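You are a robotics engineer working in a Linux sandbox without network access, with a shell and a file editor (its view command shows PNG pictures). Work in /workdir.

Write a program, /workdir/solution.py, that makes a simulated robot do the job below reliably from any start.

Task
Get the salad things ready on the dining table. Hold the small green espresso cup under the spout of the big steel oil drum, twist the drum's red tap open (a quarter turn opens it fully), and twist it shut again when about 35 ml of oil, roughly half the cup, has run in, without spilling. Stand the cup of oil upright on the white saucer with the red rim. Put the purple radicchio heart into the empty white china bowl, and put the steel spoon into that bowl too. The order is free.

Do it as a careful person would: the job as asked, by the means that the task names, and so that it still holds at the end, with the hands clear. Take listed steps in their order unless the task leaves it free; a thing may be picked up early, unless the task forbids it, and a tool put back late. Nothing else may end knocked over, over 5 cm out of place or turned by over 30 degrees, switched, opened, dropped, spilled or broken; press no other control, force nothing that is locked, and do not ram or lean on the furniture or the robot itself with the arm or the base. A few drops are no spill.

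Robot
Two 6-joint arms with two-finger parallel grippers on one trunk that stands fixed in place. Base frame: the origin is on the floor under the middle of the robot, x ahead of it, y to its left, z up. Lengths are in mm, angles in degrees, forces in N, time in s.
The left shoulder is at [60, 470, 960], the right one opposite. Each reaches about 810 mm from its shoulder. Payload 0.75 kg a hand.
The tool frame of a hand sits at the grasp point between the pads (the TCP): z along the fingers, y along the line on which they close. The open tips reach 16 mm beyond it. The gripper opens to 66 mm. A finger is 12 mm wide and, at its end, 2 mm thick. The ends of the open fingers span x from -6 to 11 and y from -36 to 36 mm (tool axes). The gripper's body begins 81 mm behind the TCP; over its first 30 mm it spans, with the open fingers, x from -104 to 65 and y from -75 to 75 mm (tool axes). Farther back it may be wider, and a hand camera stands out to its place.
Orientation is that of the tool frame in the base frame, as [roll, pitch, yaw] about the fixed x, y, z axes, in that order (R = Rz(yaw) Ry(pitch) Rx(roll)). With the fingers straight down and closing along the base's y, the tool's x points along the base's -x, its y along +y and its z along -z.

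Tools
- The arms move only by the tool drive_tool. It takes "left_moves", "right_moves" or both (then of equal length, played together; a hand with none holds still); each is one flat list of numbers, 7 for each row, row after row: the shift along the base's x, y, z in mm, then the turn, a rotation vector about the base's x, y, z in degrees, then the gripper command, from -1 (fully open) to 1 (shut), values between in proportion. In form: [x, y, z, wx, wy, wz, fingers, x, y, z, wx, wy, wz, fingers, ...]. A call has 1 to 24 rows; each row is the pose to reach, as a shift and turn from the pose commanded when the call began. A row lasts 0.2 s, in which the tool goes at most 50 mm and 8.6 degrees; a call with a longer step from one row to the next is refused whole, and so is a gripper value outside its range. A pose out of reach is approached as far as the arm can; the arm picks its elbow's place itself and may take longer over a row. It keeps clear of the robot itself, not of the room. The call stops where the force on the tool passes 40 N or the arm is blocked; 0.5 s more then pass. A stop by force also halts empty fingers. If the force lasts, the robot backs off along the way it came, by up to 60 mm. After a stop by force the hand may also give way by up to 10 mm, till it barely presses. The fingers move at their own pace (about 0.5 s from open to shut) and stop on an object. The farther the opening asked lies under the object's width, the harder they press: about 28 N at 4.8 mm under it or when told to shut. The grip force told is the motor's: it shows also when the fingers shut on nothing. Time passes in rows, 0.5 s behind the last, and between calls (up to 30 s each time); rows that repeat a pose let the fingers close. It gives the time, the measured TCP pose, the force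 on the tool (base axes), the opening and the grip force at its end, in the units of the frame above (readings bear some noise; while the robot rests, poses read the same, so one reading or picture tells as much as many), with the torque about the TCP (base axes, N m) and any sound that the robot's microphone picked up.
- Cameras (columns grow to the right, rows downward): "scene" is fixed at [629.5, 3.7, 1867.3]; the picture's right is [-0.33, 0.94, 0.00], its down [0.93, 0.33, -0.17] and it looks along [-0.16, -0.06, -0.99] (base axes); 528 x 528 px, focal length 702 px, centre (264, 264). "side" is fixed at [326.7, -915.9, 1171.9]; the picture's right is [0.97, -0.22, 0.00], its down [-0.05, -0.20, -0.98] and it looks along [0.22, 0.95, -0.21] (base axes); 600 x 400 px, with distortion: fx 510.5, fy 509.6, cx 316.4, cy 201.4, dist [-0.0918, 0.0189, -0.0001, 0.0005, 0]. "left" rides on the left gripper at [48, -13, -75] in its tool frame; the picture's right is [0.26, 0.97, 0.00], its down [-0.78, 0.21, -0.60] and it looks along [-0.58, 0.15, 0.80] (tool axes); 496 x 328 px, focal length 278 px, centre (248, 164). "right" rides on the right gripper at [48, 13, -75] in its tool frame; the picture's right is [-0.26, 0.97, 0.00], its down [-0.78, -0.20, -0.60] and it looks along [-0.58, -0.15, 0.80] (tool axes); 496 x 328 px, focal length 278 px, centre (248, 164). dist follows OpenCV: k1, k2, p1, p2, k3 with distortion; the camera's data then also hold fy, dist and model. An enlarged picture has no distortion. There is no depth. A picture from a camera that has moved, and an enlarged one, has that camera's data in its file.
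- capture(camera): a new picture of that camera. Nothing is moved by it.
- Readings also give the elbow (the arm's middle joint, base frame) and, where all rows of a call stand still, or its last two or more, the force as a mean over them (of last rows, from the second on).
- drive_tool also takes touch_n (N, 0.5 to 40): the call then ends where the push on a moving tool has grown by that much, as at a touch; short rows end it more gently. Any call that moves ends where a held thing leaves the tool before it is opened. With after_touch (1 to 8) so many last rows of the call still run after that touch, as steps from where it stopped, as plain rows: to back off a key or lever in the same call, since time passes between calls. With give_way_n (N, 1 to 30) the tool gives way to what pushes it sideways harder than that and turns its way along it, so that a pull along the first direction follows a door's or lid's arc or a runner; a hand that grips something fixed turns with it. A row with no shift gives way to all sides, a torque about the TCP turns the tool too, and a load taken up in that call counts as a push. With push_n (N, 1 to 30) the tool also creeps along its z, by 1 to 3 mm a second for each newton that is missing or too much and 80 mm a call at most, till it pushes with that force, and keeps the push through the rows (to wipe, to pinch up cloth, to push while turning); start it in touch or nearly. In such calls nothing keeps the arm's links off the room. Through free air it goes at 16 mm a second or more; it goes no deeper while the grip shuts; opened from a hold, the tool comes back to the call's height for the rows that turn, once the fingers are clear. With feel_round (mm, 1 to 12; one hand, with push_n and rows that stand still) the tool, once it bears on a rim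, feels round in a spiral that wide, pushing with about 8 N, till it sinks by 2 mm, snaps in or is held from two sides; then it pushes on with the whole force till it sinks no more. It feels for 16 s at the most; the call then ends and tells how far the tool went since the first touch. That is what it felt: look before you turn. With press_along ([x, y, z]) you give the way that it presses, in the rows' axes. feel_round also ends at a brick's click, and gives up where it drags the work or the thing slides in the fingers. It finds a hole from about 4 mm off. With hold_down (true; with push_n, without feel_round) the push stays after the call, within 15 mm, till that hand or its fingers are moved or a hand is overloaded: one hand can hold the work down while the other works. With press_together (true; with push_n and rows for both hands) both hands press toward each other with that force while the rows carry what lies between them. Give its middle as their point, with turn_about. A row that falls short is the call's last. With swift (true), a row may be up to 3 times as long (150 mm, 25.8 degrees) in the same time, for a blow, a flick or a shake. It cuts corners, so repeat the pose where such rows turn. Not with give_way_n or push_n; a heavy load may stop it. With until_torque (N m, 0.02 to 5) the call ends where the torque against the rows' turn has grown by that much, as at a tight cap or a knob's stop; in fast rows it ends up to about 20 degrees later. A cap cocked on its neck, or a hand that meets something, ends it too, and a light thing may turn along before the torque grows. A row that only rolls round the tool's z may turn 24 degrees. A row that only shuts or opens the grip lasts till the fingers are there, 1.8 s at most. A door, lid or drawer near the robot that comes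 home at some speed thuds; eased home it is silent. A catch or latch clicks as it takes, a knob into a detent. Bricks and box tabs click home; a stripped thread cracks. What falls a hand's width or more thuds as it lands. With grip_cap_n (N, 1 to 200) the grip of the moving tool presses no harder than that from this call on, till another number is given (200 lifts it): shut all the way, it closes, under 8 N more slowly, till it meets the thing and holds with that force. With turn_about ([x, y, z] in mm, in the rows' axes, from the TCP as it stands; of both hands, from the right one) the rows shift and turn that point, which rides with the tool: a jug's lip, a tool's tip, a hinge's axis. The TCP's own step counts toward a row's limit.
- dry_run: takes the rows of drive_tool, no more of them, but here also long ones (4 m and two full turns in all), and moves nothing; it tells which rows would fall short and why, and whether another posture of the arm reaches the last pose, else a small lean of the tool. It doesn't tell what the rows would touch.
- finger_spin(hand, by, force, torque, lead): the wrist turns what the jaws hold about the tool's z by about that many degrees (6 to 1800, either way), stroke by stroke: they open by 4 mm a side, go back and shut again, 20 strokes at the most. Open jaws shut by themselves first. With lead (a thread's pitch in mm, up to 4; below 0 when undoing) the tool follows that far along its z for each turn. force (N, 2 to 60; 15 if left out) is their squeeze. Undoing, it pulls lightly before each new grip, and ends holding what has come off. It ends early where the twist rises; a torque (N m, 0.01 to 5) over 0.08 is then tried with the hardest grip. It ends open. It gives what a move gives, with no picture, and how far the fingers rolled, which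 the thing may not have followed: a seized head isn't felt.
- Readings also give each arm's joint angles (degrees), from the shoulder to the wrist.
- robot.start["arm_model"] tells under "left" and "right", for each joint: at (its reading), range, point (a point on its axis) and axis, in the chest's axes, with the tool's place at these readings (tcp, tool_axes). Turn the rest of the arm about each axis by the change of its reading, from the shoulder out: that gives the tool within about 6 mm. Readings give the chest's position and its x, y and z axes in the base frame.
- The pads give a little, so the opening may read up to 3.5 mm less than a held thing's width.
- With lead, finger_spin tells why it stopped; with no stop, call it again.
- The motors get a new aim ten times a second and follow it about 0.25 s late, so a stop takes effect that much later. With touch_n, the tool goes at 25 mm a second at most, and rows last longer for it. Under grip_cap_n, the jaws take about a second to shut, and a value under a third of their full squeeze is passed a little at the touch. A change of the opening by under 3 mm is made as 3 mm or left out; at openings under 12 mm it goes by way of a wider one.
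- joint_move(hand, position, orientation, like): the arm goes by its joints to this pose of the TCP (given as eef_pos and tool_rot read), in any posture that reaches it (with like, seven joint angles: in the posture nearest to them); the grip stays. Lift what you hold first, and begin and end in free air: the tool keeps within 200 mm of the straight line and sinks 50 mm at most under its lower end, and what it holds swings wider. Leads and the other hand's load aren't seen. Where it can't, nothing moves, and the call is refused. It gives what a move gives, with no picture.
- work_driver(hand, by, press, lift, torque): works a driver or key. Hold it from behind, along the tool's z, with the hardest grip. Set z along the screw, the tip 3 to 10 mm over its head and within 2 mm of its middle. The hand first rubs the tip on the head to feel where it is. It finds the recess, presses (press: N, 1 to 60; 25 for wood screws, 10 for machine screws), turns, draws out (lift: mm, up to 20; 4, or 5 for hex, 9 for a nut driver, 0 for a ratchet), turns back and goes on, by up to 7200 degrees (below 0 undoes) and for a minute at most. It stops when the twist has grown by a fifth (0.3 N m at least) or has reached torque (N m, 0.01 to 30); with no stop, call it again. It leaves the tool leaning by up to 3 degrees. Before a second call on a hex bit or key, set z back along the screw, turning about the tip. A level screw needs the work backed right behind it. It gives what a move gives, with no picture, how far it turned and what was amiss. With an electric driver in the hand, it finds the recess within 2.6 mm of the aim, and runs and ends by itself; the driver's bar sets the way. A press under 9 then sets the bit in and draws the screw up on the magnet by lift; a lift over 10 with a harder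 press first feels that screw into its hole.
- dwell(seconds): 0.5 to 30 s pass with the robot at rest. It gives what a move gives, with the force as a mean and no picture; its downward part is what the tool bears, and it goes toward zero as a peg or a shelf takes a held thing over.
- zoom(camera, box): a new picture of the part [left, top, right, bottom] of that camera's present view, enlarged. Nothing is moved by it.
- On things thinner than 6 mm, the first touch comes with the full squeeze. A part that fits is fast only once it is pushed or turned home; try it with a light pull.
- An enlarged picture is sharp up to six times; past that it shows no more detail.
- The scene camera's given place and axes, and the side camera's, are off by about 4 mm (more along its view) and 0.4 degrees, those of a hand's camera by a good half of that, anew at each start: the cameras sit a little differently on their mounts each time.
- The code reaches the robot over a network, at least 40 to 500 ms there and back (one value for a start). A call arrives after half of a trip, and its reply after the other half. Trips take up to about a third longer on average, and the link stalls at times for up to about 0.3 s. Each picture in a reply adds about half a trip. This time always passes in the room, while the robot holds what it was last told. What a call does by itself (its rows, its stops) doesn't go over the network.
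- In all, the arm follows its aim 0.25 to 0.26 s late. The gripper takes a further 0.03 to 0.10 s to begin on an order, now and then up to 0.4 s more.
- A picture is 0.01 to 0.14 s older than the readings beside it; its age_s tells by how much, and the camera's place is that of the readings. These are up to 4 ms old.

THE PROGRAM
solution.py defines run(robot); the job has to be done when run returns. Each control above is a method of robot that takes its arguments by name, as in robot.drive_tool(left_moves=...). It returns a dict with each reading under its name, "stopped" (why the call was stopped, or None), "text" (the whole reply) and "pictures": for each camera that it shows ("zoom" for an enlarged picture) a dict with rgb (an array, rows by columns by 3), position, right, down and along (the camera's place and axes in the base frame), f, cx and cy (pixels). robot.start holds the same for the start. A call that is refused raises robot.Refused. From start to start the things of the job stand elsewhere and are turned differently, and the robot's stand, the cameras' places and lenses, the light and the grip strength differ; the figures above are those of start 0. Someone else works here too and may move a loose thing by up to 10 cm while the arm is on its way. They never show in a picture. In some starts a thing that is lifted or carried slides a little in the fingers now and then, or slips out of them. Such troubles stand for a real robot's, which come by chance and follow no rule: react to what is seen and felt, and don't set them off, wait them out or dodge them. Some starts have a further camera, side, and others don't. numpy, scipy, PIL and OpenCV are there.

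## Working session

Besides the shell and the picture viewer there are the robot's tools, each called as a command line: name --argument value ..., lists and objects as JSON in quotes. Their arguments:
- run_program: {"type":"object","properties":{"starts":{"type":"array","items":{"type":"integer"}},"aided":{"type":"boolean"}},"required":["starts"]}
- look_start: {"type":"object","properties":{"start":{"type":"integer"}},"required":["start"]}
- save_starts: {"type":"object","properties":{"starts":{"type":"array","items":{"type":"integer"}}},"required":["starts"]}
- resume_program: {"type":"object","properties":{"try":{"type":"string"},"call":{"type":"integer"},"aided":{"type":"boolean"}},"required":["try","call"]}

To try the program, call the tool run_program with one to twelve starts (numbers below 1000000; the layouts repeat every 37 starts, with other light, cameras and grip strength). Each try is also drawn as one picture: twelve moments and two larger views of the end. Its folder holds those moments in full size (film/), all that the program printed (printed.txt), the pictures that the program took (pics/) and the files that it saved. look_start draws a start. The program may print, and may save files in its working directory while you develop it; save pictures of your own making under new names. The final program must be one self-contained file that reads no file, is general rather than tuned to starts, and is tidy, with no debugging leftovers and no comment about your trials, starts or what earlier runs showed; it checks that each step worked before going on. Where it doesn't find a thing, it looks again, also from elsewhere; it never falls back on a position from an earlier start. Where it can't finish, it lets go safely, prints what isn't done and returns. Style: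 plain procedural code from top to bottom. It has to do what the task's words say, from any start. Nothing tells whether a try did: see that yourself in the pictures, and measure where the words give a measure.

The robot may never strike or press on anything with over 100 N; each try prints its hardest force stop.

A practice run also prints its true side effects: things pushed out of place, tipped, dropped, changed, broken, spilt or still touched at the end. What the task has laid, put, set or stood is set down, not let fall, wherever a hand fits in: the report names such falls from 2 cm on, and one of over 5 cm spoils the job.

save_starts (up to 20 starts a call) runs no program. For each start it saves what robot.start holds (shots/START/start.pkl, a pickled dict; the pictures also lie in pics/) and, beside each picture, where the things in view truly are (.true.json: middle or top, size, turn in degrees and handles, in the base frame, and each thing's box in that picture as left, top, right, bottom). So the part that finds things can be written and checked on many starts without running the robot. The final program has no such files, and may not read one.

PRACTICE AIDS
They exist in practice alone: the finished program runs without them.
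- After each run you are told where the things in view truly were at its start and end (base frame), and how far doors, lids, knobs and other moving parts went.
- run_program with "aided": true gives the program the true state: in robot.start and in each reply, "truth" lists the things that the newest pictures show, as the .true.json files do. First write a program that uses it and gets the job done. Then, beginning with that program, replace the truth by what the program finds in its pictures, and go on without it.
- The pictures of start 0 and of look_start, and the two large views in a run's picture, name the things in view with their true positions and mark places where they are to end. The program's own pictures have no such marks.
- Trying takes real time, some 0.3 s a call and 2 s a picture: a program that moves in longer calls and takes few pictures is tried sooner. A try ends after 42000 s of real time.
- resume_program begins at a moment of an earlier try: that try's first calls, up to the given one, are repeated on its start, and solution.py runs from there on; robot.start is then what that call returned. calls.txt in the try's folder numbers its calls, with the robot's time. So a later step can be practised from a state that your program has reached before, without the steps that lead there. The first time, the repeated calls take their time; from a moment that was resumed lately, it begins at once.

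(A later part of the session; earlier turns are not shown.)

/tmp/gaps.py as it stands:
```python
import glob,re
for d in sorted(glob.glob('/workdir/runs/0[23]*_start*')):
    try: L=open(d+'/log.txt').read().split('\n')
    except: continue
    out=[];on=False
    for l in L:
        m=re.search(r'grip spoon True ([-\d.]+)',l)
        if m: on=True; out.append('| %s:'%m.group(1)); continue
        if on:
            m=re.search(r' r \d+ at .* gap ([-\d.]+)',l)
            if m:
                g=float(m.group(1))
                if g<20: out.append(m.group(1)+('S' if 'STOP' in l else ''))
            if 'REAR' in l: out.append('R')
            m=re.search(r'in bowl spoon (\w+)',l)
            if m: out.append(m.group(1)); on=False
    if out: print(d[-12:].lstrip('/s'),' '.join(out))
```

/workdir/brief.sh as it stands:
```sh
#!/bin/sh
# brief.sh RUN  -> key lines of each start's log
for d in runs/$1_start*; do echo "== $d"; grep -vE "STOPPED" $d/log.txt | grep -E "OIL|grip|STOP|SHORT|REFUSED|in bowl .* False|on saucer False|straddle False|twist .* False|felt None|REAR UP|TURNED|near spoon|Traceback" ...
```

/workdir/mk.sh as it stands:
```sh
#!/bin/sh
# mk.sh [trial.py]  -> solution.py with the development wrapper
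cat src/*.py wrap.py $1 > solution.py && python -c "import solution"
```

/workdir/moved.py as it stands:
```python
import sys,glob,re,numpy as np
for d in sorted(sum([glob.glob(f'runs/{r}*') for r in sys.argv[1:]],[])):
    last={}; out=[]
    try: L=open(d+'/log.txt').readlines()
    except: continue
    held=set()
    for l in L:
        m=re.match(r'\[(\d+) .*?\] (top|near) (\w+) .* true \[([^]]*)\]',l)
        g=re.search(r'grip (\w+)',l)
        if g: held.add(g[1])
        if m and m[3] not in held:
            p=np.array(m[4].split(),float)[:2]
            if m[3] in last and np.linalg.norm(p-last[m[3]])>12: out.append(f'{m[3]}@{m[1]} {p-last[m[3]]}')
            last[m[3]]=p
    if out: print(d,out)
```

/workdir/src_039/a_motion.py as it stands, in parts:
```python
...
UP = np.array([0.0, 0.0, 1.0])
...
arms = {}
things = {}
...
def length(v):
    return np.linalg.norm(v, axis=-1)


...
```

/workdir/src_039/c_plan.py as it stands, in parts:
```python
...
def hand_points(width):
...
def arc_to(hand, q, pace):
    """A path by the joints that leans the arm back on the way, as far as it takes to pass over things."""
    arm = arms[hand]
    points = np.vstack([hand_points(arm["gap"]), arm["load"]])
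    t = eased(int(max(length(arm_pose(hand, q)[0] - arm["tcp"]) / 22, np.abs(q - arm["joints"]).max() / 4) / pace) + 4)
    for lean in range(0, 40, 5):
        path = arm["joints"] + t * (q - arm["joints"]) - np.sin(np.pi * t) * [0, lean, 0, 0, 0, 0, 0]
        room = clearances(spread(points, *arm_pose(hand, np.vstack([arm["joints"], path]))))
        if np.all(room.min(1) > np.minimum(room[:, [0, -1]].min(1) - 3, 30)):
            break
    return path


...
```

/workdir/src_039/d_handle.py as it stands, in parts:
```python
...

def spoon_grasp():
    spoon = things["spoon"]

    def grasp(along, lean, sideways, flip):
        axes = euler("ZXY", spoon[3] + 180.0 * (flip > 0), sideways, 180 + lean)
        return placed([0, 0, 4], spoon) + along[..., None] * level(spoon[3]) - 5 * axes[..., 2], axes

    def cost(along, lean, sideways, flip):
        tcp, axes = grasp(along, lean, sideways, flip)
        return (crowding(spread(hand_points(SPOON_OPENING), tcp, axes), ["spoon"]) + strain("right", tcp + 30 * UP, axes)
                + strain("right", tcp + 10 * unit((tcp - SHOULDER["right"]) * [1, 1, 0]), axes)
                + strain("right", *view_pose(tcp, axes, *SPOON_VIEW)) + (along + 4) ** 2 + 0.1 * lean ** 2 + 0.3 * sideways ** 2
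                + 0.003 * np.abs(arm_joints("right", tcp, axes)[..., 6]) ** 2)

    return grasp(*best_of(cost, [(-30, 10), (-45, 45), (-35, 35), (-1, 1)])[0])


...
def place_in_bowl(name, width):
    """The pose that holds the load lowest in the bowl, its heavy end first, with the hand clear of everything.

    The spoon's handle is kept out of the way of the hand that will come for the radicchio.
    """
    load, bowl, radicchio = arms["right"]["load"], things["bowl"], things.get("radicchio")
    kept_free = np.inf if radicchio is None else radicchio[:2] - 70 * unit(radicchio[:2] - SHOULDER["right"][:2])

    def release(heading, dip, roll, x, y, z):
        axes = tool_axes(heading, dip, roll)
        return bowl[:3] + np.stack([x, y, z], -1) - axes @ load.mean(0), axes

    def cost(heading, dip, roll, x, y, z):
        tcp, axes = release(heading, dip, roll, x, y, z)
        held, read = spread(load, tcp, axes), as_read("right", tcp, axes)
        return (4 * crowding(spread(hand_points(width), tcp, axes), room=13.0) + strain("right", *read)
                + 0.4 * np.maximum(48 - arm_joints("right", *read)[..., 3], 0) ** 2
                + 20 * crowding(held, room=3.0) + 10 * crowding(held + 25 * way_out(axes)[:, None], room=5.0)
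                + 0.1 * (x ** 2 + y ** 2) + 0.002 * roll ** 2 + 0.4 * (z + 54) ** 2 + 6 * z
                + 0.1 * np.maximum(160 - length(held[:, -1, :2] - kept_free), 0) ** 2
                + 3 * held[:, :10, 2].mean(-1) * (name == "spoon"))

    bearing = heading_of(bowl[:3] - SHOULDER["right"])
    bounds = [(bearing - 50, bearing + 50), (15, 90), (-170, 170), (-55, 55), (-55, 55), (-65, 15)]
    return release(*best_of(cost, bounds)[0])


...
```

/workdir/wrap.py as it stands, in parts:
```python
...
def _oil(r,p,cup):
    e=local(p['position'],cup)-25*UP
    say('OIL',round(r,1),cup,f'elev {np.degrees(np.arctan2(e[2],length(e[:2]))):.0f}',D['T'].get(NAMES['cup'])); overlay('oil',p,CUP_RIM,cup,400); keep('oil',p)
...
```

```bash
cd /workdir && python - <<'E'
s=open('src/d_handle.py').read()
s=s.replace('''def spoon_grasp():
    spoon = things["spoon"]
''','''def spoon_grasp():
    """The spoon is taken by its neck, near its centre of mass, so that it is least apt to swing in the fingers."""
    spoon = things["spoon"]
''')
s=s.replace("(along + 4) ** 2","(along - 9) ** 2").replace("[(-30, 10), (-45, 45)","[(-30, 14), (-45, 45)")
s=s.replace('''    The spoon's handle is kept out of the way of the hand that will come for the radicchio.
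''','''    The load would be inside even if it had swung down, and the spoon's handle is kept out of the radicchio's way.
''')
s=s.replace('''                + 0.1 * (x ** 2 + y ** 2) + 0.002''','''                + 0.2 * np.maximum(length((tcp + 100 * axes[..., 2] - bowl[:3])[:, :2]) - 60, 0) ** 2 * (name == "spoon")
                + 0.1 * (x ** 2 + y ** 2) + 0.002''')
open('src/d_handle.py','w').write(s)
s=open('src/c_plan.py').read()
s=s.replace('''    """A path by the joints that leans the arm back on the way, as far as it takes to pass over things."""
    arm = arms[hand]
    points = np.vstack([hand_points(arm["gap"]), arm["load"]])
''','''    """A path by the joints that leans the arm back on the way to pass over things, even with a load that dangles."""
    arm = arms[hand]
    points = np.vstack([hand_points(arm["gap"]), arm["load"], np.outer(length(arm["load"]), UP)])
''')
open('src/c_plan.py','w').write(s)
E
time python tp3.py "[(s,0) for s in range(0,27,2)]+[(21,0),(3,0)]" s | sed 's/  */ /g'
```

```text
 0 spo 0 hdr[31 82 0] q[48 63 0 61 3] clr 1/17 side -0 x 12 pitch 8 elev 53 | put hdr[ 27 57 -25] q[ 61 37 4 49 -33] clr clr 10 gap 2 head [-18. -23. 22.] slope 21 yaw -126 zmid 850 hang 64 tcp [ 5. 14. -14.]
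 2 spo 0 hdr[22 90 0] q[55 49 0 76 18] clr 2/62 side -0 x 9 pitch 0 elev 53 | put hdr[ 16 56 -43] q[ 59 40 -7 48 -31] cl clr 9 gap 2 head [-18. -17. 18.] slope 23 yaw -116 zmid 848 hang 62 tcp [ -3. 26. -16.]
 4 spo 0 hdr[29 90 0] q[54 51 0 75 7] clr 2/25 side 0 x 9 pitch 0 elev 53 | put hdr[ 16 56 -43] q[ 59 40 -7 48 -31] cl clr 9 gap 2 head [-18. -17. 18.] slope 23 yaw -116 zmid 848 hang 62 tcp [ -3. 26. -16.]
 6 spo 0 hdr[30 90 0] q[57 46 0 77 14] clr 2/31 side -0 x 9 pitch 0 elev 53 | put hdr[ 8 56 -137] q[ 57 45 -11 45 -118] cl clr 8 gap 2 head [-23. 8. 17.] slope 23 yaw 140 zmid 847 hang 63 tcp [ 8. -25. -17.]
 8 spo 0 hdr[13 90 0] q[53 54 0 73 28] clr 2/68 side -0 x 9 pitch 0 elev 53 | put hdr[ 16 56 -43] q[ 59 40 -7 48 -31] cl clr 9 gap 2 head [-18. -17. 18.] slope 23 yaw -116 zmid 848 hang 62 tcp [ -3. 26. -16.]
10 spo 0 hdr[53 71 0] q[58 45 2 58 -7] clr 0/37 side -0 x 6 pitch 14 elev 48 | put hdr[ 18 54 -101] q[ 62 35 -7 48 -89] cl clr 8 gap 3 head [-7. 29. 24.] slope 21 yaw 106 zmid 851 hang 51 tcp [ -2. -21. -13.]
12 spo 0 hdr[-50 90 0] q[47 65 0 68 89] clr 2/39 side -0 x 9 pitch 10 elev 63 | put hdr[ 14 56 -43] q[ 60 39 -8 48 -28] cl clr 8 gap 2 head [-19. -16. 18.] slope 23 yaw -118 zmid 847 hang 62 tcp [ -3. 26. -17.]
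14 spo 0 hdr[-6 73 18] q[ 59 44 -14 67 73] clr -2/49 side 5 x 7 pitch 10 elev 47 | put hdr[24 50 93] q[62 34 0 43 93] cl clr 7 gap 3 head [ 17. -33. 37.] slope 14 yaw -58 zmid 856 hang 50 tcp [-17. 7. -6.]
16 spo 0 hdr[ 1 90 0] q[56 47 0 77 38] clr 2/43 side -0 x 9 pitch 0 elev 53 | put hdr[ 10 56 -136] q[ 57 45 -9 45 -121] cl clr 8 gap 2 head [-23. 8. 18.] slope 23 yaw 141 zmid 847 hang 62 tcp [ 8. -24. -17.]
18 spo 0 hdr[36 85 0] q[54 51 0 70 0] clr 1/16 side -0 x 7 pitch 4 elev 52 | put hdr[ 8 57 -127] q[ 56 46 -10 46 -109] cl clr 9 gap 2 head [-19. 14. 17.] slope 23 yaw 129 zmid 847 hang 60 tcp [ 5. -27. -16.]
20 spo 0 hdr[45 90 0] q[54 52 0 74 -8] clr 2/34 side -0 x 9 pitch 0 elev 53 | put hdr[ 16 56 -43] q[ 59 40 -7 48 -31] cl clr 9 gap 2 head [-18. -17. 18.] slope 23 yaw -116 zmid 848 hang 62 tcp [ -3. 26. -16.]
22 spo 0 hdr[46 90 0] q[57 45 0 77 -9] clr 2/24 side -0 x 9 pitch 0 elev 53 | put hdr[ 16 56 -43] q[ 59 40 -7 48 -30] cl clr 8 gap 2 head [-18. -17. 18.] slope 23 yaw -117 zmid 847 hang 61 tcp [ -3. 25. -17.]
24 spo 0 hdr[30 84 0] q[53 53 -1 67 6] clr 1/17 side -0 x 7 pitch 6 elev 53 | put hdr[ 7 57 -126] q[ 56 46 -11 46 -106] cl clr 9 gap 2 head [-17. 15. 17.] slope 23 yaw 126 zmid 847 hang 60 tcp [ 4. -27. -16.]
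26 spo 0 hdr[54 57 0] q[ 61 45 12 42 -21] clr -1/30 side -0 x 5 pitch 24 elev 44 | put hdr[ 16 45 -93] q[ 63 35 -3 37 -88] cl clr 6 gap 3 head [-1. 34. 36.] slope 24 yaw 84 zmid 865 hang 48 tcp [-17. -14. 0.]
21 spo 0 hdr[42 90 0] q[57 46 0 77 1] clr 2/34 side 0 x 9 pitch 0 elev 53 | put hdr[ 16 56 -43] q[ 59 40 -7 48 -31] cl clr 9 gap 2 head [-18. -17. 18.] slope 23 yaw -116 zmid 848 hang 62 tcp [ -3. 26. -16.]
 3 spo 0 hdr[50 66 0] q[ 59 45 5 53 -13] clr -0/44 side 0 x 6 pitch 16 elev 45 | put hdr[ 16 45 -94] q[ 63 35 -4 37 -88] cl clr 6 gap 3 head [-8. 36. 41.] slope 18 yaw 92 zmid 864 hang 49 tcp [-16. -15. 0.]
real	0m49.529s
user	1m19.789s
sys	0m16.893s
```

```bash
cd /workdir && ./mk.sh && echo ok
```

```text
ok
```

run_program --starts '[58,63,47,51,93,94,95,96,97,98,99,100]' --aided true

```text
start 58: the program ran to its end; ended at 331 s after 196 calls; force stops 3, the hardest at 40 N; side effects: none; picture: runs/044_start58/film.png
truly, at the start (base frame, mm): espresso cup middle [458.0, 103.0, 816.0], turned -48.0 degrees; saucer middle [382.0, 28.0, 797.0], turned 135.0 degrees; radicchio heart middle [658.0, -35.0, 816.0], turned 135.0 degrees; china bowl middle [700.0, -219.0, 829.0], turned 135.0 degrees; spoon middle [491.0, -75.0, 799.0], turned -138.0 degrees; oil tap middle [592.0, 54.0, 904.0], turned to 0.0 degrees (shut 0.0, open 90.0)
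truly, at the end (base frame, mm): espresso cup middle [391.0, 16.0, 824.0], turned -82.0 degrees; saucer middle [382.0, 28.0, 797.0], turned 135.0 degrees; radicchio heart middle [658.0, -212.0, 833.0], turned 82.0 degrees; china bowl middle [691.0, -217.0, 829.0], turned 140.0 degrees; spoon middle [724.0, -249.0, 844.0], turned 148.0 degrees; oil drum middle [718.0, 182.0, 1032.0], turned -44.0 degrees
truly, parts that move: oil tap turns from 0 (shut) to 90 (open) degrees: 0 at the start, 0 to 0 on the way, -0 at the end

start 63: the program ran to its end; ended at 445 s after 252 calls; force stops 0; side effects: none; picture: runs/044_start63/film.png
truly, at the start (base frame, mm): espresso cup middle [517.0, 118.0, 816.0], turned -31.0 degrees; saucer middle [453.0, 28.0, 797.0], turned 135.0 degrees; radicchio heart middle [673.0, -61.0, 816.0], turned -149.0 degrees; china bowl middle [771.0, -219.0, 829.0], turned 135.0 degrees; spoon middle [569.0, -17.0, 799.0], turned 54.0 degrees
truly, at the end (base frame, mm): espresso cup middle [455.0, 16.0, 824.0], turned -67.0 degrees; saucer middle [453.0, 28.0, 797.0], turned 135.0 degrees; radicchio heart middle [750.0, -188.0, 830.0], turned -58.0 degrees; china bowl middle [768.0, -221.0, 829.0], turned 135.0 degrees; spoon middle [758.0, -261.0, 844.0], turned 80.0 degrees
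truly, parts that move: oil tap turns from 0 (shut) to 90 (open) degrees: 0 at the start, 0 to 0.1 on the way, 0 at the end

start 47: the program ran to its end; ended at 374 s after 188 calls; force stops 0; side effects: none; picture: runs/044_start47/film.png
truly, at the start (base frame, mm): espresso cup middle [460.0, 205.0, 816.0], turned 135.0 degrees; saucer middle [379.0, 65.0, 797.0], turned -64.0 degrees; radicchio heart middle [658.0, 35.0, 816.0], turned 135.0 degrees; china bowl middle [700.0, -148.0, 829.0], turned 135.0 degrees; spoon middle [487.0, 2.0, 799.0], turned 53.0 degrees; oil tap middle [592.0, 125.0, 904.0], turned to 0.0 degrees (shut 0.0, open 90.0)
truly, at the end (base frame, mm): espresso cup middle [384.0, 68.0, 824.0], turned 94.0 degrees; saucer middle [379.0, 65.0, 797.0], turned -64.0 degrees; radicchio heart middle [680.0, -117.0, 828.0], turned 117.0 degrees; china bowl middle [700.0, -148.0, 829.0], turned 135.0 degrees; spoon middle [713.0, -188.0, 844.0], turned 100.0 degrees; oil tap middle [593.0, 123.0, 904.0], turned to 0.0 degrees (shut 0.0, open 90.0); oil drum middle [717.0, 252.0, 1032.0], turned -44.0 degrees; oil drum lid middle [742.0, 277.0, 1214.0], turned -44.0 degrees
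truly, parts that move: oil tap turns from 0 (shut) to 90 (open) degrees: 0 at the start, 0 to 0 on the way, 0 at the end

start 51: the program ran to its end; ended at 316 s after 185 calls; force stops 0; side effects: none; picture: runs/044_start51/film.png
truly, at the start (base frame, mm): espresso cup middle [525.0, 106.0, 816.0], turned 120.0 degrees; saucer middle [385.0, 91.0, 797.0], turned 137.0 degrees; radicchio heart middle [609.0, 24.0, 816.0], turned 137.0 degrees; china bowl middle [735.0, -184.0, 829.0], turned 135.0 degrees; spoon middle [526.0, -66.0, 799.0], turned -23.0 degrees; oil tap middle [627.0, 90.0, 904.0], turned to 0.0 degrees (shut 0.0, open 90.0)
truly, at the end (base frame, mm): espresso cup middle [388.0, 96.0, 824.0], turned 106.0 degrees; saucer middle [385.0, 90.0, 797.0], turned 137.0 degrees; radicchio heart middle [742.0, -218.0, 831.0], turned 117.0 degrees; china bowl middle [731.0, -185.0, 829.0], turned 137.0 degrees; spoon middle [698.0, -155.0, 844.0], turned -49.0 degrees; oil tap middle [627.0, 90.0, 904.0], turned to 0.0 degrees (shut 0.0, open 90.0); oil drum middle [753.0, 216.0, 1032.0], turned -45.0 degrees
truly, parts that move: oil tap turns from 0 (shut) to 90 (open) degrees: 0 at the start, 0 to 0 on the way, 0 at the end

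start 93: the program ran to its end; ended at 347 s after 200 calls; force stops 0; side effects: none; picture: runs/044_start93/film.png
truly, at the start (base frame, mm): espresso cup middle [526.0, 40.0, 816.0], turned -46.0 degrees; saucer middle [416.0, 103.0, 797.0], turned 57.0 degrees; radicchio heart middle [658.0, -35.0, 816.0], turned 135.0 degrees; china bowl middle [700.0, -219.0, 829.0], turned 135.0 degrees; spoon middle [520.0, -89.0, 799.0], turned 146.0 degrees; oil tap middle [592.0, 54.0, 904.0], turned to 0.0 degrees (shut 0.0, open 90.0)
truly, at the end (base frame, mm): espresso cup middle [429.0, 95.0, 824.0], turned 0.0 degrees; saucer middle [416.0, 103.0, 797.0], turned 57.0 degrees; radicchio heart middle [667.0, -205.0, 832.0], turned 104.0 degrees; china bowl middle [697.0, -216.0, 829.0], turned 133.0 degrees; spoon middle [728.0, -249.0, 844.0], turned 134.0 degrees; oil drum middle [717.0, 181.0, 1032.0], turned -44.0 degrees
truly, parts that move: oil tap turns from 0 (shut) to 90 (open) degrees: 0 at the start, 0 to 0.4 on the way, -0 at the end

start 94: the program ran to its end; ended at 344 s after 185 calls; force stops 0; side effects: none; picture: runs/044_start94/film.png
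truly, at the start (base frame, mm): espresso cup middle [460.0, 134.0, 816.0], turned 135.0 degrees; saucer middle [491.0, -4.0, 797.0], turned -34.0 degrees; radicchio heart middle [658.0, -35.0, 816.0], turned 135.0 degrees; china bowl middle [700.0, -219.0, 829.0], turned 135.0 degrees; spoon middle [516.0, -120.0, 799.0], turned -135.0 degrees; oil tap middle [592.0, 54.0, 904.0], turned to 0.0 degrees (shut 0.0, open 90.0)
truly, at the end (base frame, mm): espresso cup middle [489.0, 5.0, 824.0], turned 92.0 degrees; saucer middle [491.0, -4.0, 797.0], turned -34.0 degrees; radicchio heart middle [664.0, -210.0, 832.0], turned 128.0 degrees; china bowl middle [703.0, -225.0, 829.0], turned 128.0 degrees; spoon middle [731.0, -271.0, 846.0], turned 135.0 degrees; oil drum middle [717.0, 182.0, 1032.0], turned -44.0 degrees
truly, parts that move: oil tap turns from 0 (shut) to 90 (open) degrees: 0 at the start, 0 to 0 on the way, 0 at the end

start 95: the program ran to its end; ended at 310 s after 198 calls; force stops 0; side effects: none; picture: runs/044_start95/film.png
truly, at the start (base frame, mm): espresso cup middle [458.0, 103.0, 816.0], turned -48.0 degrees; saucer middle [382.0, 28.0, 797.0], turned 135.0 degrees; radicchio heart middle [658.0, -35.0, 816.0], turned 135.0 degrees; china bowl middle [700.0, -219.0, 829.0], turned 135.0 degrees; spoon middle [491.0, -75.0, 799.0], turned -138.0 degrees; oil tap middle [592.0, 54.0, 904.0], turned to 0.0 degrees (shut 0.0, open 90.0)
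truly, at the end (base frame, mm): espresso cup middle [386.0, 18.0, 824.0], turned -90.0 degrees; saucer middle [382.0, 28.0, 797.0], turned 135.0 degrees; radicchio heart middle [722.0, -216.0, 823.0], turned 172.0 degrees; china bowl middle [699.0, -210.0, 829.0], turned 136.0 degrees; spoon middle [714.0, -253.0, 846.0], turned 132.0 degrees; oil drum middle [718.0, 182.0, 1032.0], turned -45.0 degrees
truly, parts that move: oil tap turns from 0 (shut) to 90 (open) degrees: 0 at the start, 0 to 0.5 on the way, 0 at the end

start 96: the program ran to its end; ended at 318 s after 182 calls; force stops 0; side effects: none; picture: runs/044_start96/film.png
truly, at the start (base frame, mm): espresso cup middle [429.0, 87.0, 816.0], turned -53.0 degrees; saucer middle [331.0, 37.0, 797.0], turned -43.0 degrees; radicchio heart middle [658.0, -35.0, 816.0], turned 135.0 degrees; china bowl middle [700.0, -219.0, 829.0], turned 135.0 degrees; spoon middle [529.0, -118.0, 799.0], turned -134.0 degrees; oil tap middle [592.0, 54.0, 904.0], turned to 0.0 degrees (shut 0.0, open 90.0)
truly, at the end (base frame, mm): espresso cup middle [334.0, 18.0, 824.0], turned -76.0 degrees; saucer middle [331.0, 37.0, 797.0], turned -43.0 degrees; radicchio heart middle [710.0, -205.0, 822.0], turned 156.0 degrees; china bowl middle [696.0, -223.0, 829.0], turned 134.0 degrees; spoon middle [711.0, -268.0, 847.0], turned 140.0 degrees; oil drum middle [719.0, 182.0, 1032.0], turned -44.0 degrees
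truly, parts that move: oil tap turns from 0 (shut) to 90 (open) degrees: 0 at the start, 0 to 0 on the way, 0 at the end
solution.py:1402: UserWarning: Gimbal lock detected. Setting third angle to zero since it is not possible to uniquely determine all angles.
  r=f(*a,**k); after(r,*a,**k); return r

start 97: the program ran to its end; ended at 323 s after 192 calls; force stops 0; side effects: none; picture: runs/044_start97/film.png
truly, at the start (base frame, mm): espresso cup middle [460.0, 134.0, 816.0], turned 135.0 degrees; saucer middle [388.0, -8.0, 797.0], turned -30.0 degrees; radicchio heart middle [658.0, -35.0, 816.0], turned 135.0 degrees; china bowl middle [700.0, -219.0, 829.0], turned 135.0 degrees; spoon middle [513.0, -110.0, 799.0], turned 74.0 degrees; oil tap middle [592.0, 54.0, 904.0], turned to 0.0 degrees (shut 0.0, open 90.0)
truly, at the end (base frame, mm): espresso cup middle [392.0, -2.0, 824.0], turned 92.0 degrees; saucer middle [388.0, -8.0, 797.0], turned -30.0 degrees; radicchio heart middle [722.0, -214.0, 826.0], turned 147.0 degrees; china bowl middle [700.0, -219.0, 829.0], turned 135.0 degrees; spoon middle [700.0, -271.0, 845.0], turned 118.0 degrees; oil drum middle [717.0, 182.0, 1032.0], turned -44.0 degrees
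truly, parts that move: oil tap turns from 0 (shut) to 90 (open) degrees: 0 at the start, 0 to 0 on the way, 0 at the end

start 98: the program ran to its end; ended at 359 s after 190 calls; force stops 0; side effects: none; picture: runs/044_start98/film.png
truly, at the start (base frame, mm): espresso cup middle [460.0, 134.0, 816.0], turned 135.0 degrees; saucer middle [375.0, -4.0, 797.0], turned 35.0 degrees; radicchio heart middle [658.0, -35.0, 816.0], turned 135.0 degrees; china bowl middle [700.0, -219.0, 829.0], turned 135.0 degrees; spoon middle [532.0, -137.0, 799.0], turned 30.0 degrees; oil tap middle [592.0, 54.0, 904.0], turned to 0.0 degrees (shut 0.0, open 90.0)
truly, at the end (base frame, mm): espresso cup middle [380.0, -3.0, 824.0], turned 89.0 degrees; saucer middle [375.0, -4.0, 797.0], turned 35.0 degrees; radicchio heart middle [725.0, -201.0, 833.0], turned 141.0 degrees; china bowl middle [699.0, -218.0, 829.0], turned 137.0 degrees; spoon middle [713.0, -257.0, 840.0], turned 124.0 degrees; oil drum middle [717.0, 181.0, 1032.0], turned -45.0 degrees
truly, parts that move: oil tap turns from 0 (shut) to 90 (open) degrees: 0 at the start, 0 to 3.1 on the way, 0 at the end

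start 99: the program ran to its end; ended at 330 s after 198 calls; force stops 0; side effects: none; picture: runs/044_start99/film.png
truly, at the start (base frame, mm): espresso cup middle [460.0, 134.0, 816.0], turned 135.0 degrees; saucer middle [443.0, -21.0, 797.0], turned -138.0 degrees; radicchio heart middle [658.0, -35.0, 816.0], turned 135.0 degrees; china bowl middle [700.0, -219.0, 829.0], turned 135.0 degrees; spoon middle [516.0, -120.0, 799.0], turned -135.0 degrees; oil tap middle [592.0, 54.0, 904.0], turned to 0.0 degrees (shut 0.0, open 90.0)
truly, at the end (base frame, mm): espresso cup middle [441.0, -11.0, 824.0], turned 97.0 degrees; saucer middle [443.0, -21.0, 797.0], turned -138.0 degrees; radicchio heart middle [677.0, -219.0, 824.0], turned 56.0 degrees; china bowl middle [694.0, -229.0, 829.0], turned 130.0 degrees; spoon middle [721.0, -290.0, 851.0], turned 133.0 degrees; oil drum middle [718.0, 182.0, 1032.0], turned -44.0 degrees
truly, parts that move: oil tap turns from 0 (shut) to 90 (open) degrees: 0 at the start, 0 to 0 on the way, -0 at the end

start 100: the program ran to its end; ended at 323 s after 191 calls; force stops 0; side effects: none; picture: runs/044_start100/film.png
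truly, at the start (base frame, mm): espresso cup middle [517.0, 118.0, 816.0], turned -31.0 degrees; saucer middle [453.0, 28.0, 797.0], turned 135.0 degrees; radicchio heart middle [673.0, -61.0, 816.0], turned -149.0 degrees; china bowl middle [771.0, -219.0, 829.0], turned 135.0 degrees; spoon middle [569.0, -17.0, 799.0], turned 54.0 degrees; oil tap middle [662.0, 55.0, 904.0], turned to 0.0 degrees (shut 0.0, open 90.0)
truly, at the end (base frame, mm): espresso cup middle [458.0, 18.0, 824.0], turned -56.0 degrees; saucer middle [453.0, 28.0, 797.0], turned 135.0 degrees; radicchio heart middle [773.0, -195.0, 826.0], turned -93.0 degrees; china bowl middle [768.0, -226.0, 829.0], turned 131.0 degrees; spoon middle [757.0, -275.0, 846.0], turned 67.0 degrees
truly, parts that move: oil tap turns from 0 (shut) to 90 (open) degrees: 0 at the start, 0 to 0 on the way, 0 at the end
```

```bash
cd /workdir; ./brief.sh 044 | cut -c1-900; sed -i 's/0\[23\]\*_start/044_start/' /tmp/gaps.py; python /tmp/gaps.py; python moved.py 044
```

```text
== runs/044_start100
[19 20s] near spoon q0.82 err [ -1.6 -15.1  -0. ]; [28 36s] grip spoon True 5.9 bias [-2.3 -6.1 -4.4]; [54 86s] grip radicchio True 57.1 bias [-8.4 23.9  2.9]; [79 131s] grip cup True 53.1 bias [ 3.2 29.1 -5.8]; [90 152s] grip cup True 52.8 bias [ 3.9 24.5 -1.9]; [132 224s] OIL 10.6 elev 46 ; [149 249s] OIL 22.6 elev 46 ; [161 269s] OIL 33.0 elev 47 ; 
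== runs/044_start47
[18 26s] near spoon q0.78 err [ 8.2  0.4 -0. ]; [26 44s] grip spoon True 3.9 bias [  3.8 -10.8  -0.3]; [51 100s] grip radicchio True 52.3 bias [ -8.3 -10.3  -5.1]; [75 150s] grip cup True 52.6 bias [-4.2 -3.   0.8]; [86 174s] grip cup True 52.6 bias [-1.2 -3.7  3.6]; [130 258s] OIL 10.2 elev 48 ; [143 283s] OIL 22.6 elev 47 ; [155 306s] OIL 34.7 elev 46 ; 
== runs/044_start51
[19 21s] near spoon q0.89 err [-0.5 -0.5 -0.1]; [26 34s] grip spoon True 3.8 bias [1.9 1.7 0.7]; [51 81s] grip radicchio True 57.3 bias [ 1.2 -3.8 -0.7]; [74 122s] grip cup True 54.4 bias [-10.1  -9.6   3.6]; [86 143s] grip cup True 53.8 bias [-5.9 -9.5  2.3]; [129 217s] OIL 9.9 elev 47 ; [144 240s] OIL 25.9 elev 45 ; [155 259s] OIL 33.4 elev 45 ; 
== runs/044_start58
[18 20s] near spoon q0.86 err [ 1.3  4.4 -0.1]; [26 35s] grip spoon True 4.3 bias [ 4.5  3.5 -0.3]; [28 39s]   r 19 at [491.2 -77.  866.4] [  4.  89. -34.] err [-192.9  165.8  -61.9] rot 79.4 gap 4.3 q [43. 55.; [30 44s] REAR UP; [34 51s]   r 8 at [ 704.1 -237.1  854.6] [14. 58. 48.] err [ -4.2   1.6 -12.4] rot 2.6 gap 0.0 q [21. 57. 43. ; [55 88s] grip radicchio True 54.4 bias [ 6.2 -6.9  3.5]; [56 90s]   r 6 at [651.4 -48.7 838.4] [ 33.  44. -25.] err [ 12.9   7.6 -42.3] rot 0.6 gap 54.4 q [ 36.  61.  ; [57 92s]   r 8 at [662.6 -42.  995. ] [ 33.  31. -24.] err [  0.1  -0.6 -13.2] rot 0.9 gap 54.4 q [ 36.  50.  ; [58 94s] REAR UP; [82 136s] grip cup True 52.2 bias [-16.  -31.2  12.1]; [95 160s] grip cup True 54.4 bias [-23.7 -32.4  10.1]; [135 228s] OIL 10.6 elev 51 ; [147 248s] OIL 24.7 elev 51 ; [160 268s] OIL 35.6 elev 51 ; [174 294s] SHORT ["left hand out of reach, approached as fa
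== runs/044_start63
[19 23s] near spoon q0.82 err [ -7.9 -13.   -0. ]; [28 39s] grip spoon True 6.2 bias [ 5.3 -2.3 -5.1]; [54 93s] grip radicchio False 0.0 bias [ 5.3 -2.3 -5.1]; [68 124s] grip radicchio False 42.0 bias [ 5.3 -2.3 -5.1]; [82 152s] grip radicchio True 54.6 bias [-6.5 24.   2.9]; [83 155s]   r 6 at [661.  -50.4 868.4] [23. 28. 40.] err [ 1.9  0.3 -9.1] rot 0.3 gap 26.3 q [ 39.  57.  55. 1; [91 169s] in bowl radicchio False None ; [101 186s] grip radicchio True 52.4 bias [-5.  24.8  3.9]; [119 221s] SHORT ["left hand out of reach, approached as far as the arm can: row 15 (row 15: the arm can't tak; [120 222s]   l 27 at [ 451.   176.6 1016.1] [-37.  30. -17.] err [ 29.3  49.3 124. ] rot 22.9 gap 66.1 q [ 37.; [127 234s] grip cup True 54.0 bias [17.1 37.  -4.3]; [138 256s] grip cup True 53.8 bias [18.  29.1 -0.6]; [184 333s] OIL 11.2 elev 46 ; [196 352s] OIL 24.7 elev 47 ; [209 371s] OIL 31.3 e
== runs/044_start93
[19 22s] near spoon q0.90 err [-0.3  5.8 -0.1]; [27 38s] grip spoon True 3.6 bias [-7.6  9.9 -0.8]; [52 87s] grip radicchio True 54.1 bias [-11.7  11.1  -0.3]; [76 133s] grip cup True 52.0 bias [-10.    2.3   2.5]; [89 159s] grip cup True 52.0 bias [-0.9  5.4  1.2]; [126 224s] OIL 14.1 elev 46 ; [138 244s] OIL 26.3 elev 47 ; [152 265s] OIL 32.1 elev 46 ; [166 286s] OIL 0.0 elev 45 ; [169 288s] OIL 38.6 elev 45 ; 
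== runs/044_start94
[18 23s] near spoon q0.91 err [ 4.1 -5.1 -0. ]; [26 40s] grip spoon True 3.0 bias [  6.1 -13.   -2.2]; [51 92s] grip radicchio True 58.8 bias [-10.7   9.3  -2.4]; [75 138s] grip cup True 52.2 bias [ 6.3 17.4  0.7]; [86 162s] grip cup True 51.1 bias [ 7.5 11.2  2. ]; [129 239s] OIL 10.9 elev 46 ; [141 261s] OIL 25.9 elev 45 ; [155 283s] OIL 33.8 elev 45 ; 
== runs/044_start95
[18 18s] near spoon q0.92 err [-3.7  4.9  0. ]; [26 33s] grip spoon True 4.4 bias [-11.6  11.6   0.6]; [51 78s] grip radicchio True 56.7 bias [-8.5 -5.  -4.3]; [75 120s] grip cup True 53.1 bias [-24.8 -23.   15.1]; [89 145s] grip cup True 54.2 bias [-34.  -22.4  16. ]; [130 210s] OIL 9.3 elev 50 ; [144 232s] OIL 0.0 elev 50 ; [147 234s] OIL 27.9 elev 47 ; [162 254s] OIL 0.0 elev 50 ; [165 256s] OIL 36.4 elev 46 ; 
== runs/044_start96
[18 20s] near spoon q0.83 err [-6.3 -4.2 -0. ]; [26 35s] grip spoon True 3.1 bias [-2.8  4.2 -1.5]; [51 84s] grip radicchio True 59.4 bias [-6.8 16.9 -1.8]; [76 128s] grip cup True 54.7 bias [-2.2 13.7  4.4]; [87 149s] grip cup True 54.7 bias [-6.6  7.7  4.5]; [127 220s] OIL 11.2 elev 47 ; [139 239s] OIL 25.1 elev 46 ; [151 258s] OIL 34.3 elev 47 ; 
== runs/044_start97
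[19 20s] near spoon q0.89 err [ 0.7 -5.4 -0. ]; [27 35s] grip spoon True 4.3 bias [ 3.9 -1.9 -1.6]; [53 86s] grip radicchio True 58.4 bias [0.5 0.4 0.3]; [77 129s] grip cup True 52.5 bias [ 4.9  3.1 -3.6]; [89 153s] grip cup True 52.5 bias [ 3.   4.8 -3.3]; [129 222s] OIL 10.6 elev 47 ; [143 244s] OIL 25.9 elev 48 ; [159 267s] OIL 34.7 elev 47 ; 
== runs/044_start98
[18 23s] near spoon q0.84 err [-5.5  5.7 -0. ]; [26 40s] grip spoon True 4.2 bias [-11.8   4.5  -0.9]; [52 96s] grip radicchio True 54.1 bias [ -4.9 -11.   -4.7]; [77 145s] grip cup True 52.0 bias [ -9.6 -20.9  -2.3]; [89 172s] grip cup True 52.0 bias [-12.3 -11.2  -6.2]; [130 247s] OIL 11.5 elev 47 ; [146 273s] OIL 24.3 elev 47 ; [159 296s] OIL 35.1 elev 47 ; 
== runs/044_start99
[18 19s] near spoon q0.73 err [  1.3 -17.   -0. ]; [26 34s] grip spoon True 3.0 bias [  5.6 -22.6  -2.1]; [51 83s] grip radicchio True 57.9 bias [  8.8 -15.9  -8.7]; [76 127s] grip cup True 53.0 bias [ 3.6 16.4 -2.4]; [87 149s] grip cup True 52.6 bias [ 6.  13.6  0.6]; [128 217s] OIL 12.2 elev 45 ; [143 239s] OIL 25.9 elev 45 ; [155 257s] OIL 32.1 elev 45 ; [168 276s] OIL 35.1 elev 45 ; 
044_start100 | 5.9: 5.9 5.9 5.9 5.9 5.9 5.9 True
044_start47 | 3.9: 3.9 3.9 3.9 3.9 3.9 3.9 True
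044_start51 | 3.8: 3.8 3.8 3.8 3.8 3.5 0.0 True
044_start58 | 4.3: 4.5 4.3S 4.3 4.3 R 4.3 0.0S 0.0 0.0 0.0 0.0 True
044_start63 | 6.2: 5.9 1.7 1.7 1.7 1.7 1.7 True
044_start93 | 3.6: 3.5 3.5 3.5 3.5 3.2 2.9 2.9 True
044_start94 | 3.0: 3.0 3.0 3.0 3.0 3.0 3.0 True
044_start95 | 4.4: 4.4 4.4 4.4 4.2 4.2 4.2 True
044_start96 | 3.1: 3.1 3.1 3.1 3.1 2.9 0.0 True
044_start97 | 4.3: 4.3 4.3 4.3 4.3 4.3 4.0 True
044_start98 | 4.2: 3.9 3.9 3.9 3.9 0.0 0.0 True
044_start99 | 3.0: 3.0 3.0 3.0 2.9 2.9 2.9 True
```

```bash
cd /workdir && grep -hE "OIL|twist" runs/044_start63/log.txt runs/044_start93/log.txt runs/044_start95/log.txt | cut -c1-100; grep -E "SHORT" runs/044_start58/log.txt runs/044_start63/log.txt | cut -c1-400; python - <<'E'
from PIL import Image
import glob
fs=[glob.glob(f'/workdir/runs/044_start{s}/o{c}_*_oil.png')[0] for s,c in ((93,152),(93,166),(93,169),(95,130),(95,144),(95,147),(95,162),(95,165))]
o=Image.new('RGB',(1600,800))
for i,f in enumerate(fs): o.paste(Image.open(f),(400*(i%4),400*(i//4)))
o.save('/tmp/v.png')
E
```

```text
[178 327s] twist 8 True
[184 333s] OIL 11.2 [662.8  70.9 826.5  -0.   -1.   -1.1] elev 46 {'name': 'espresso cup', 'centre':
[190 346s] twist 11 True
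[196 352s] OIL 24.7 [663.1  69.8 825.9  -0.   -1.1  -0.9] elev 47 {'name': 'espresso cup', 'centre':
[203 365s] twist 8 True
[209 371s] OIL 31.3 [662.6  70.7 825.9  -0.   -1.4  -1. ] elev 46 {'name': 'espresso cup', 'centre':
[215 383s] twist 3 True
[221 389s] OIL 35.6 [663.5  69.3 825.   -0.   -1.4  -0.9] elev 46 {'name': 'espresso cup', 'centre':
[120 218s] twist 8 True
[126 224s] OIL 14.1 [612.2  68.9 822.1   0.   -2.5  -6.4] elev 46 {'name': 'espresso cup', 'centre':
[132 238s] twist 9 True
[138 244s] OIL 26.3 [611.7  69.7 822.    0.   -1.2  -5.8] elev 47 {'name': 'espresso cup', 'centre':
[146 259s] twist 5 True
[152 265s] OIL 32.1 [608.   64.1 829.9  -0.   -1.4  -2.2] elev 46 {'name': 'espresso cup', 'centre':
[160 280s] twist 1 True
[166 286s] OIL 0.0 [613.2  69.5 820.8   0.   -3.9  -7.6] elev 45 {'name': 'espresso cup', 'centre': 
[169 288s] OIL 38.6 [611.3  67.6 826.1   0.   -2.5  -5.3] elev 45 {'name': 'espresso cup', 'centre':
[124 204s] twist 8 True
[130 210s] OIL 9.3 [624.2  82.9 824.6  -0.    5.6  -4.8] elev 50 {'name': 'espresso cup', 'centre': 
[138 226s] twist 13 True
[144 232s] OIL 0.0 [624.8  83.8 823.3  -0.    5.5  -5.1] elev 50 {'name': 'espresso cup', 'centre': 
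[147 234s] OIL 27.9 [615.9  65.9 844.9  -0.    3.1   0.4] elev 47 {'name': 'espresso cup', 'centre':
[156 248s] twist 5 True
[162 254s] OIL 0.0 [624.1  82.6 825.   -0.    5.7  -4. ] elev 50 {'name': 'espresso cup', 'centre': 
[165 256s] OIL 36.4 [616.5  64.7 845.    0.    1.9  -0.2] elev 46 {'name': 'espresso cup', 'centre':
runs/044_start58/log.txt:[174 294s] SHORT ["left hand out of reach, approached as far as the arm can: row 7 (row 7: the arm can't take that pose from this posture; short by 5.0 mm and 1.0 degrees)"]
runs/044_start63/log.txt:[119 221s] SHORT ["left hand out of reach, approached as far as the arm can: row 15 (row 15: the arm can't take that pose from this posture; short by 18.0 mm and 2.0 degrees)"]
```

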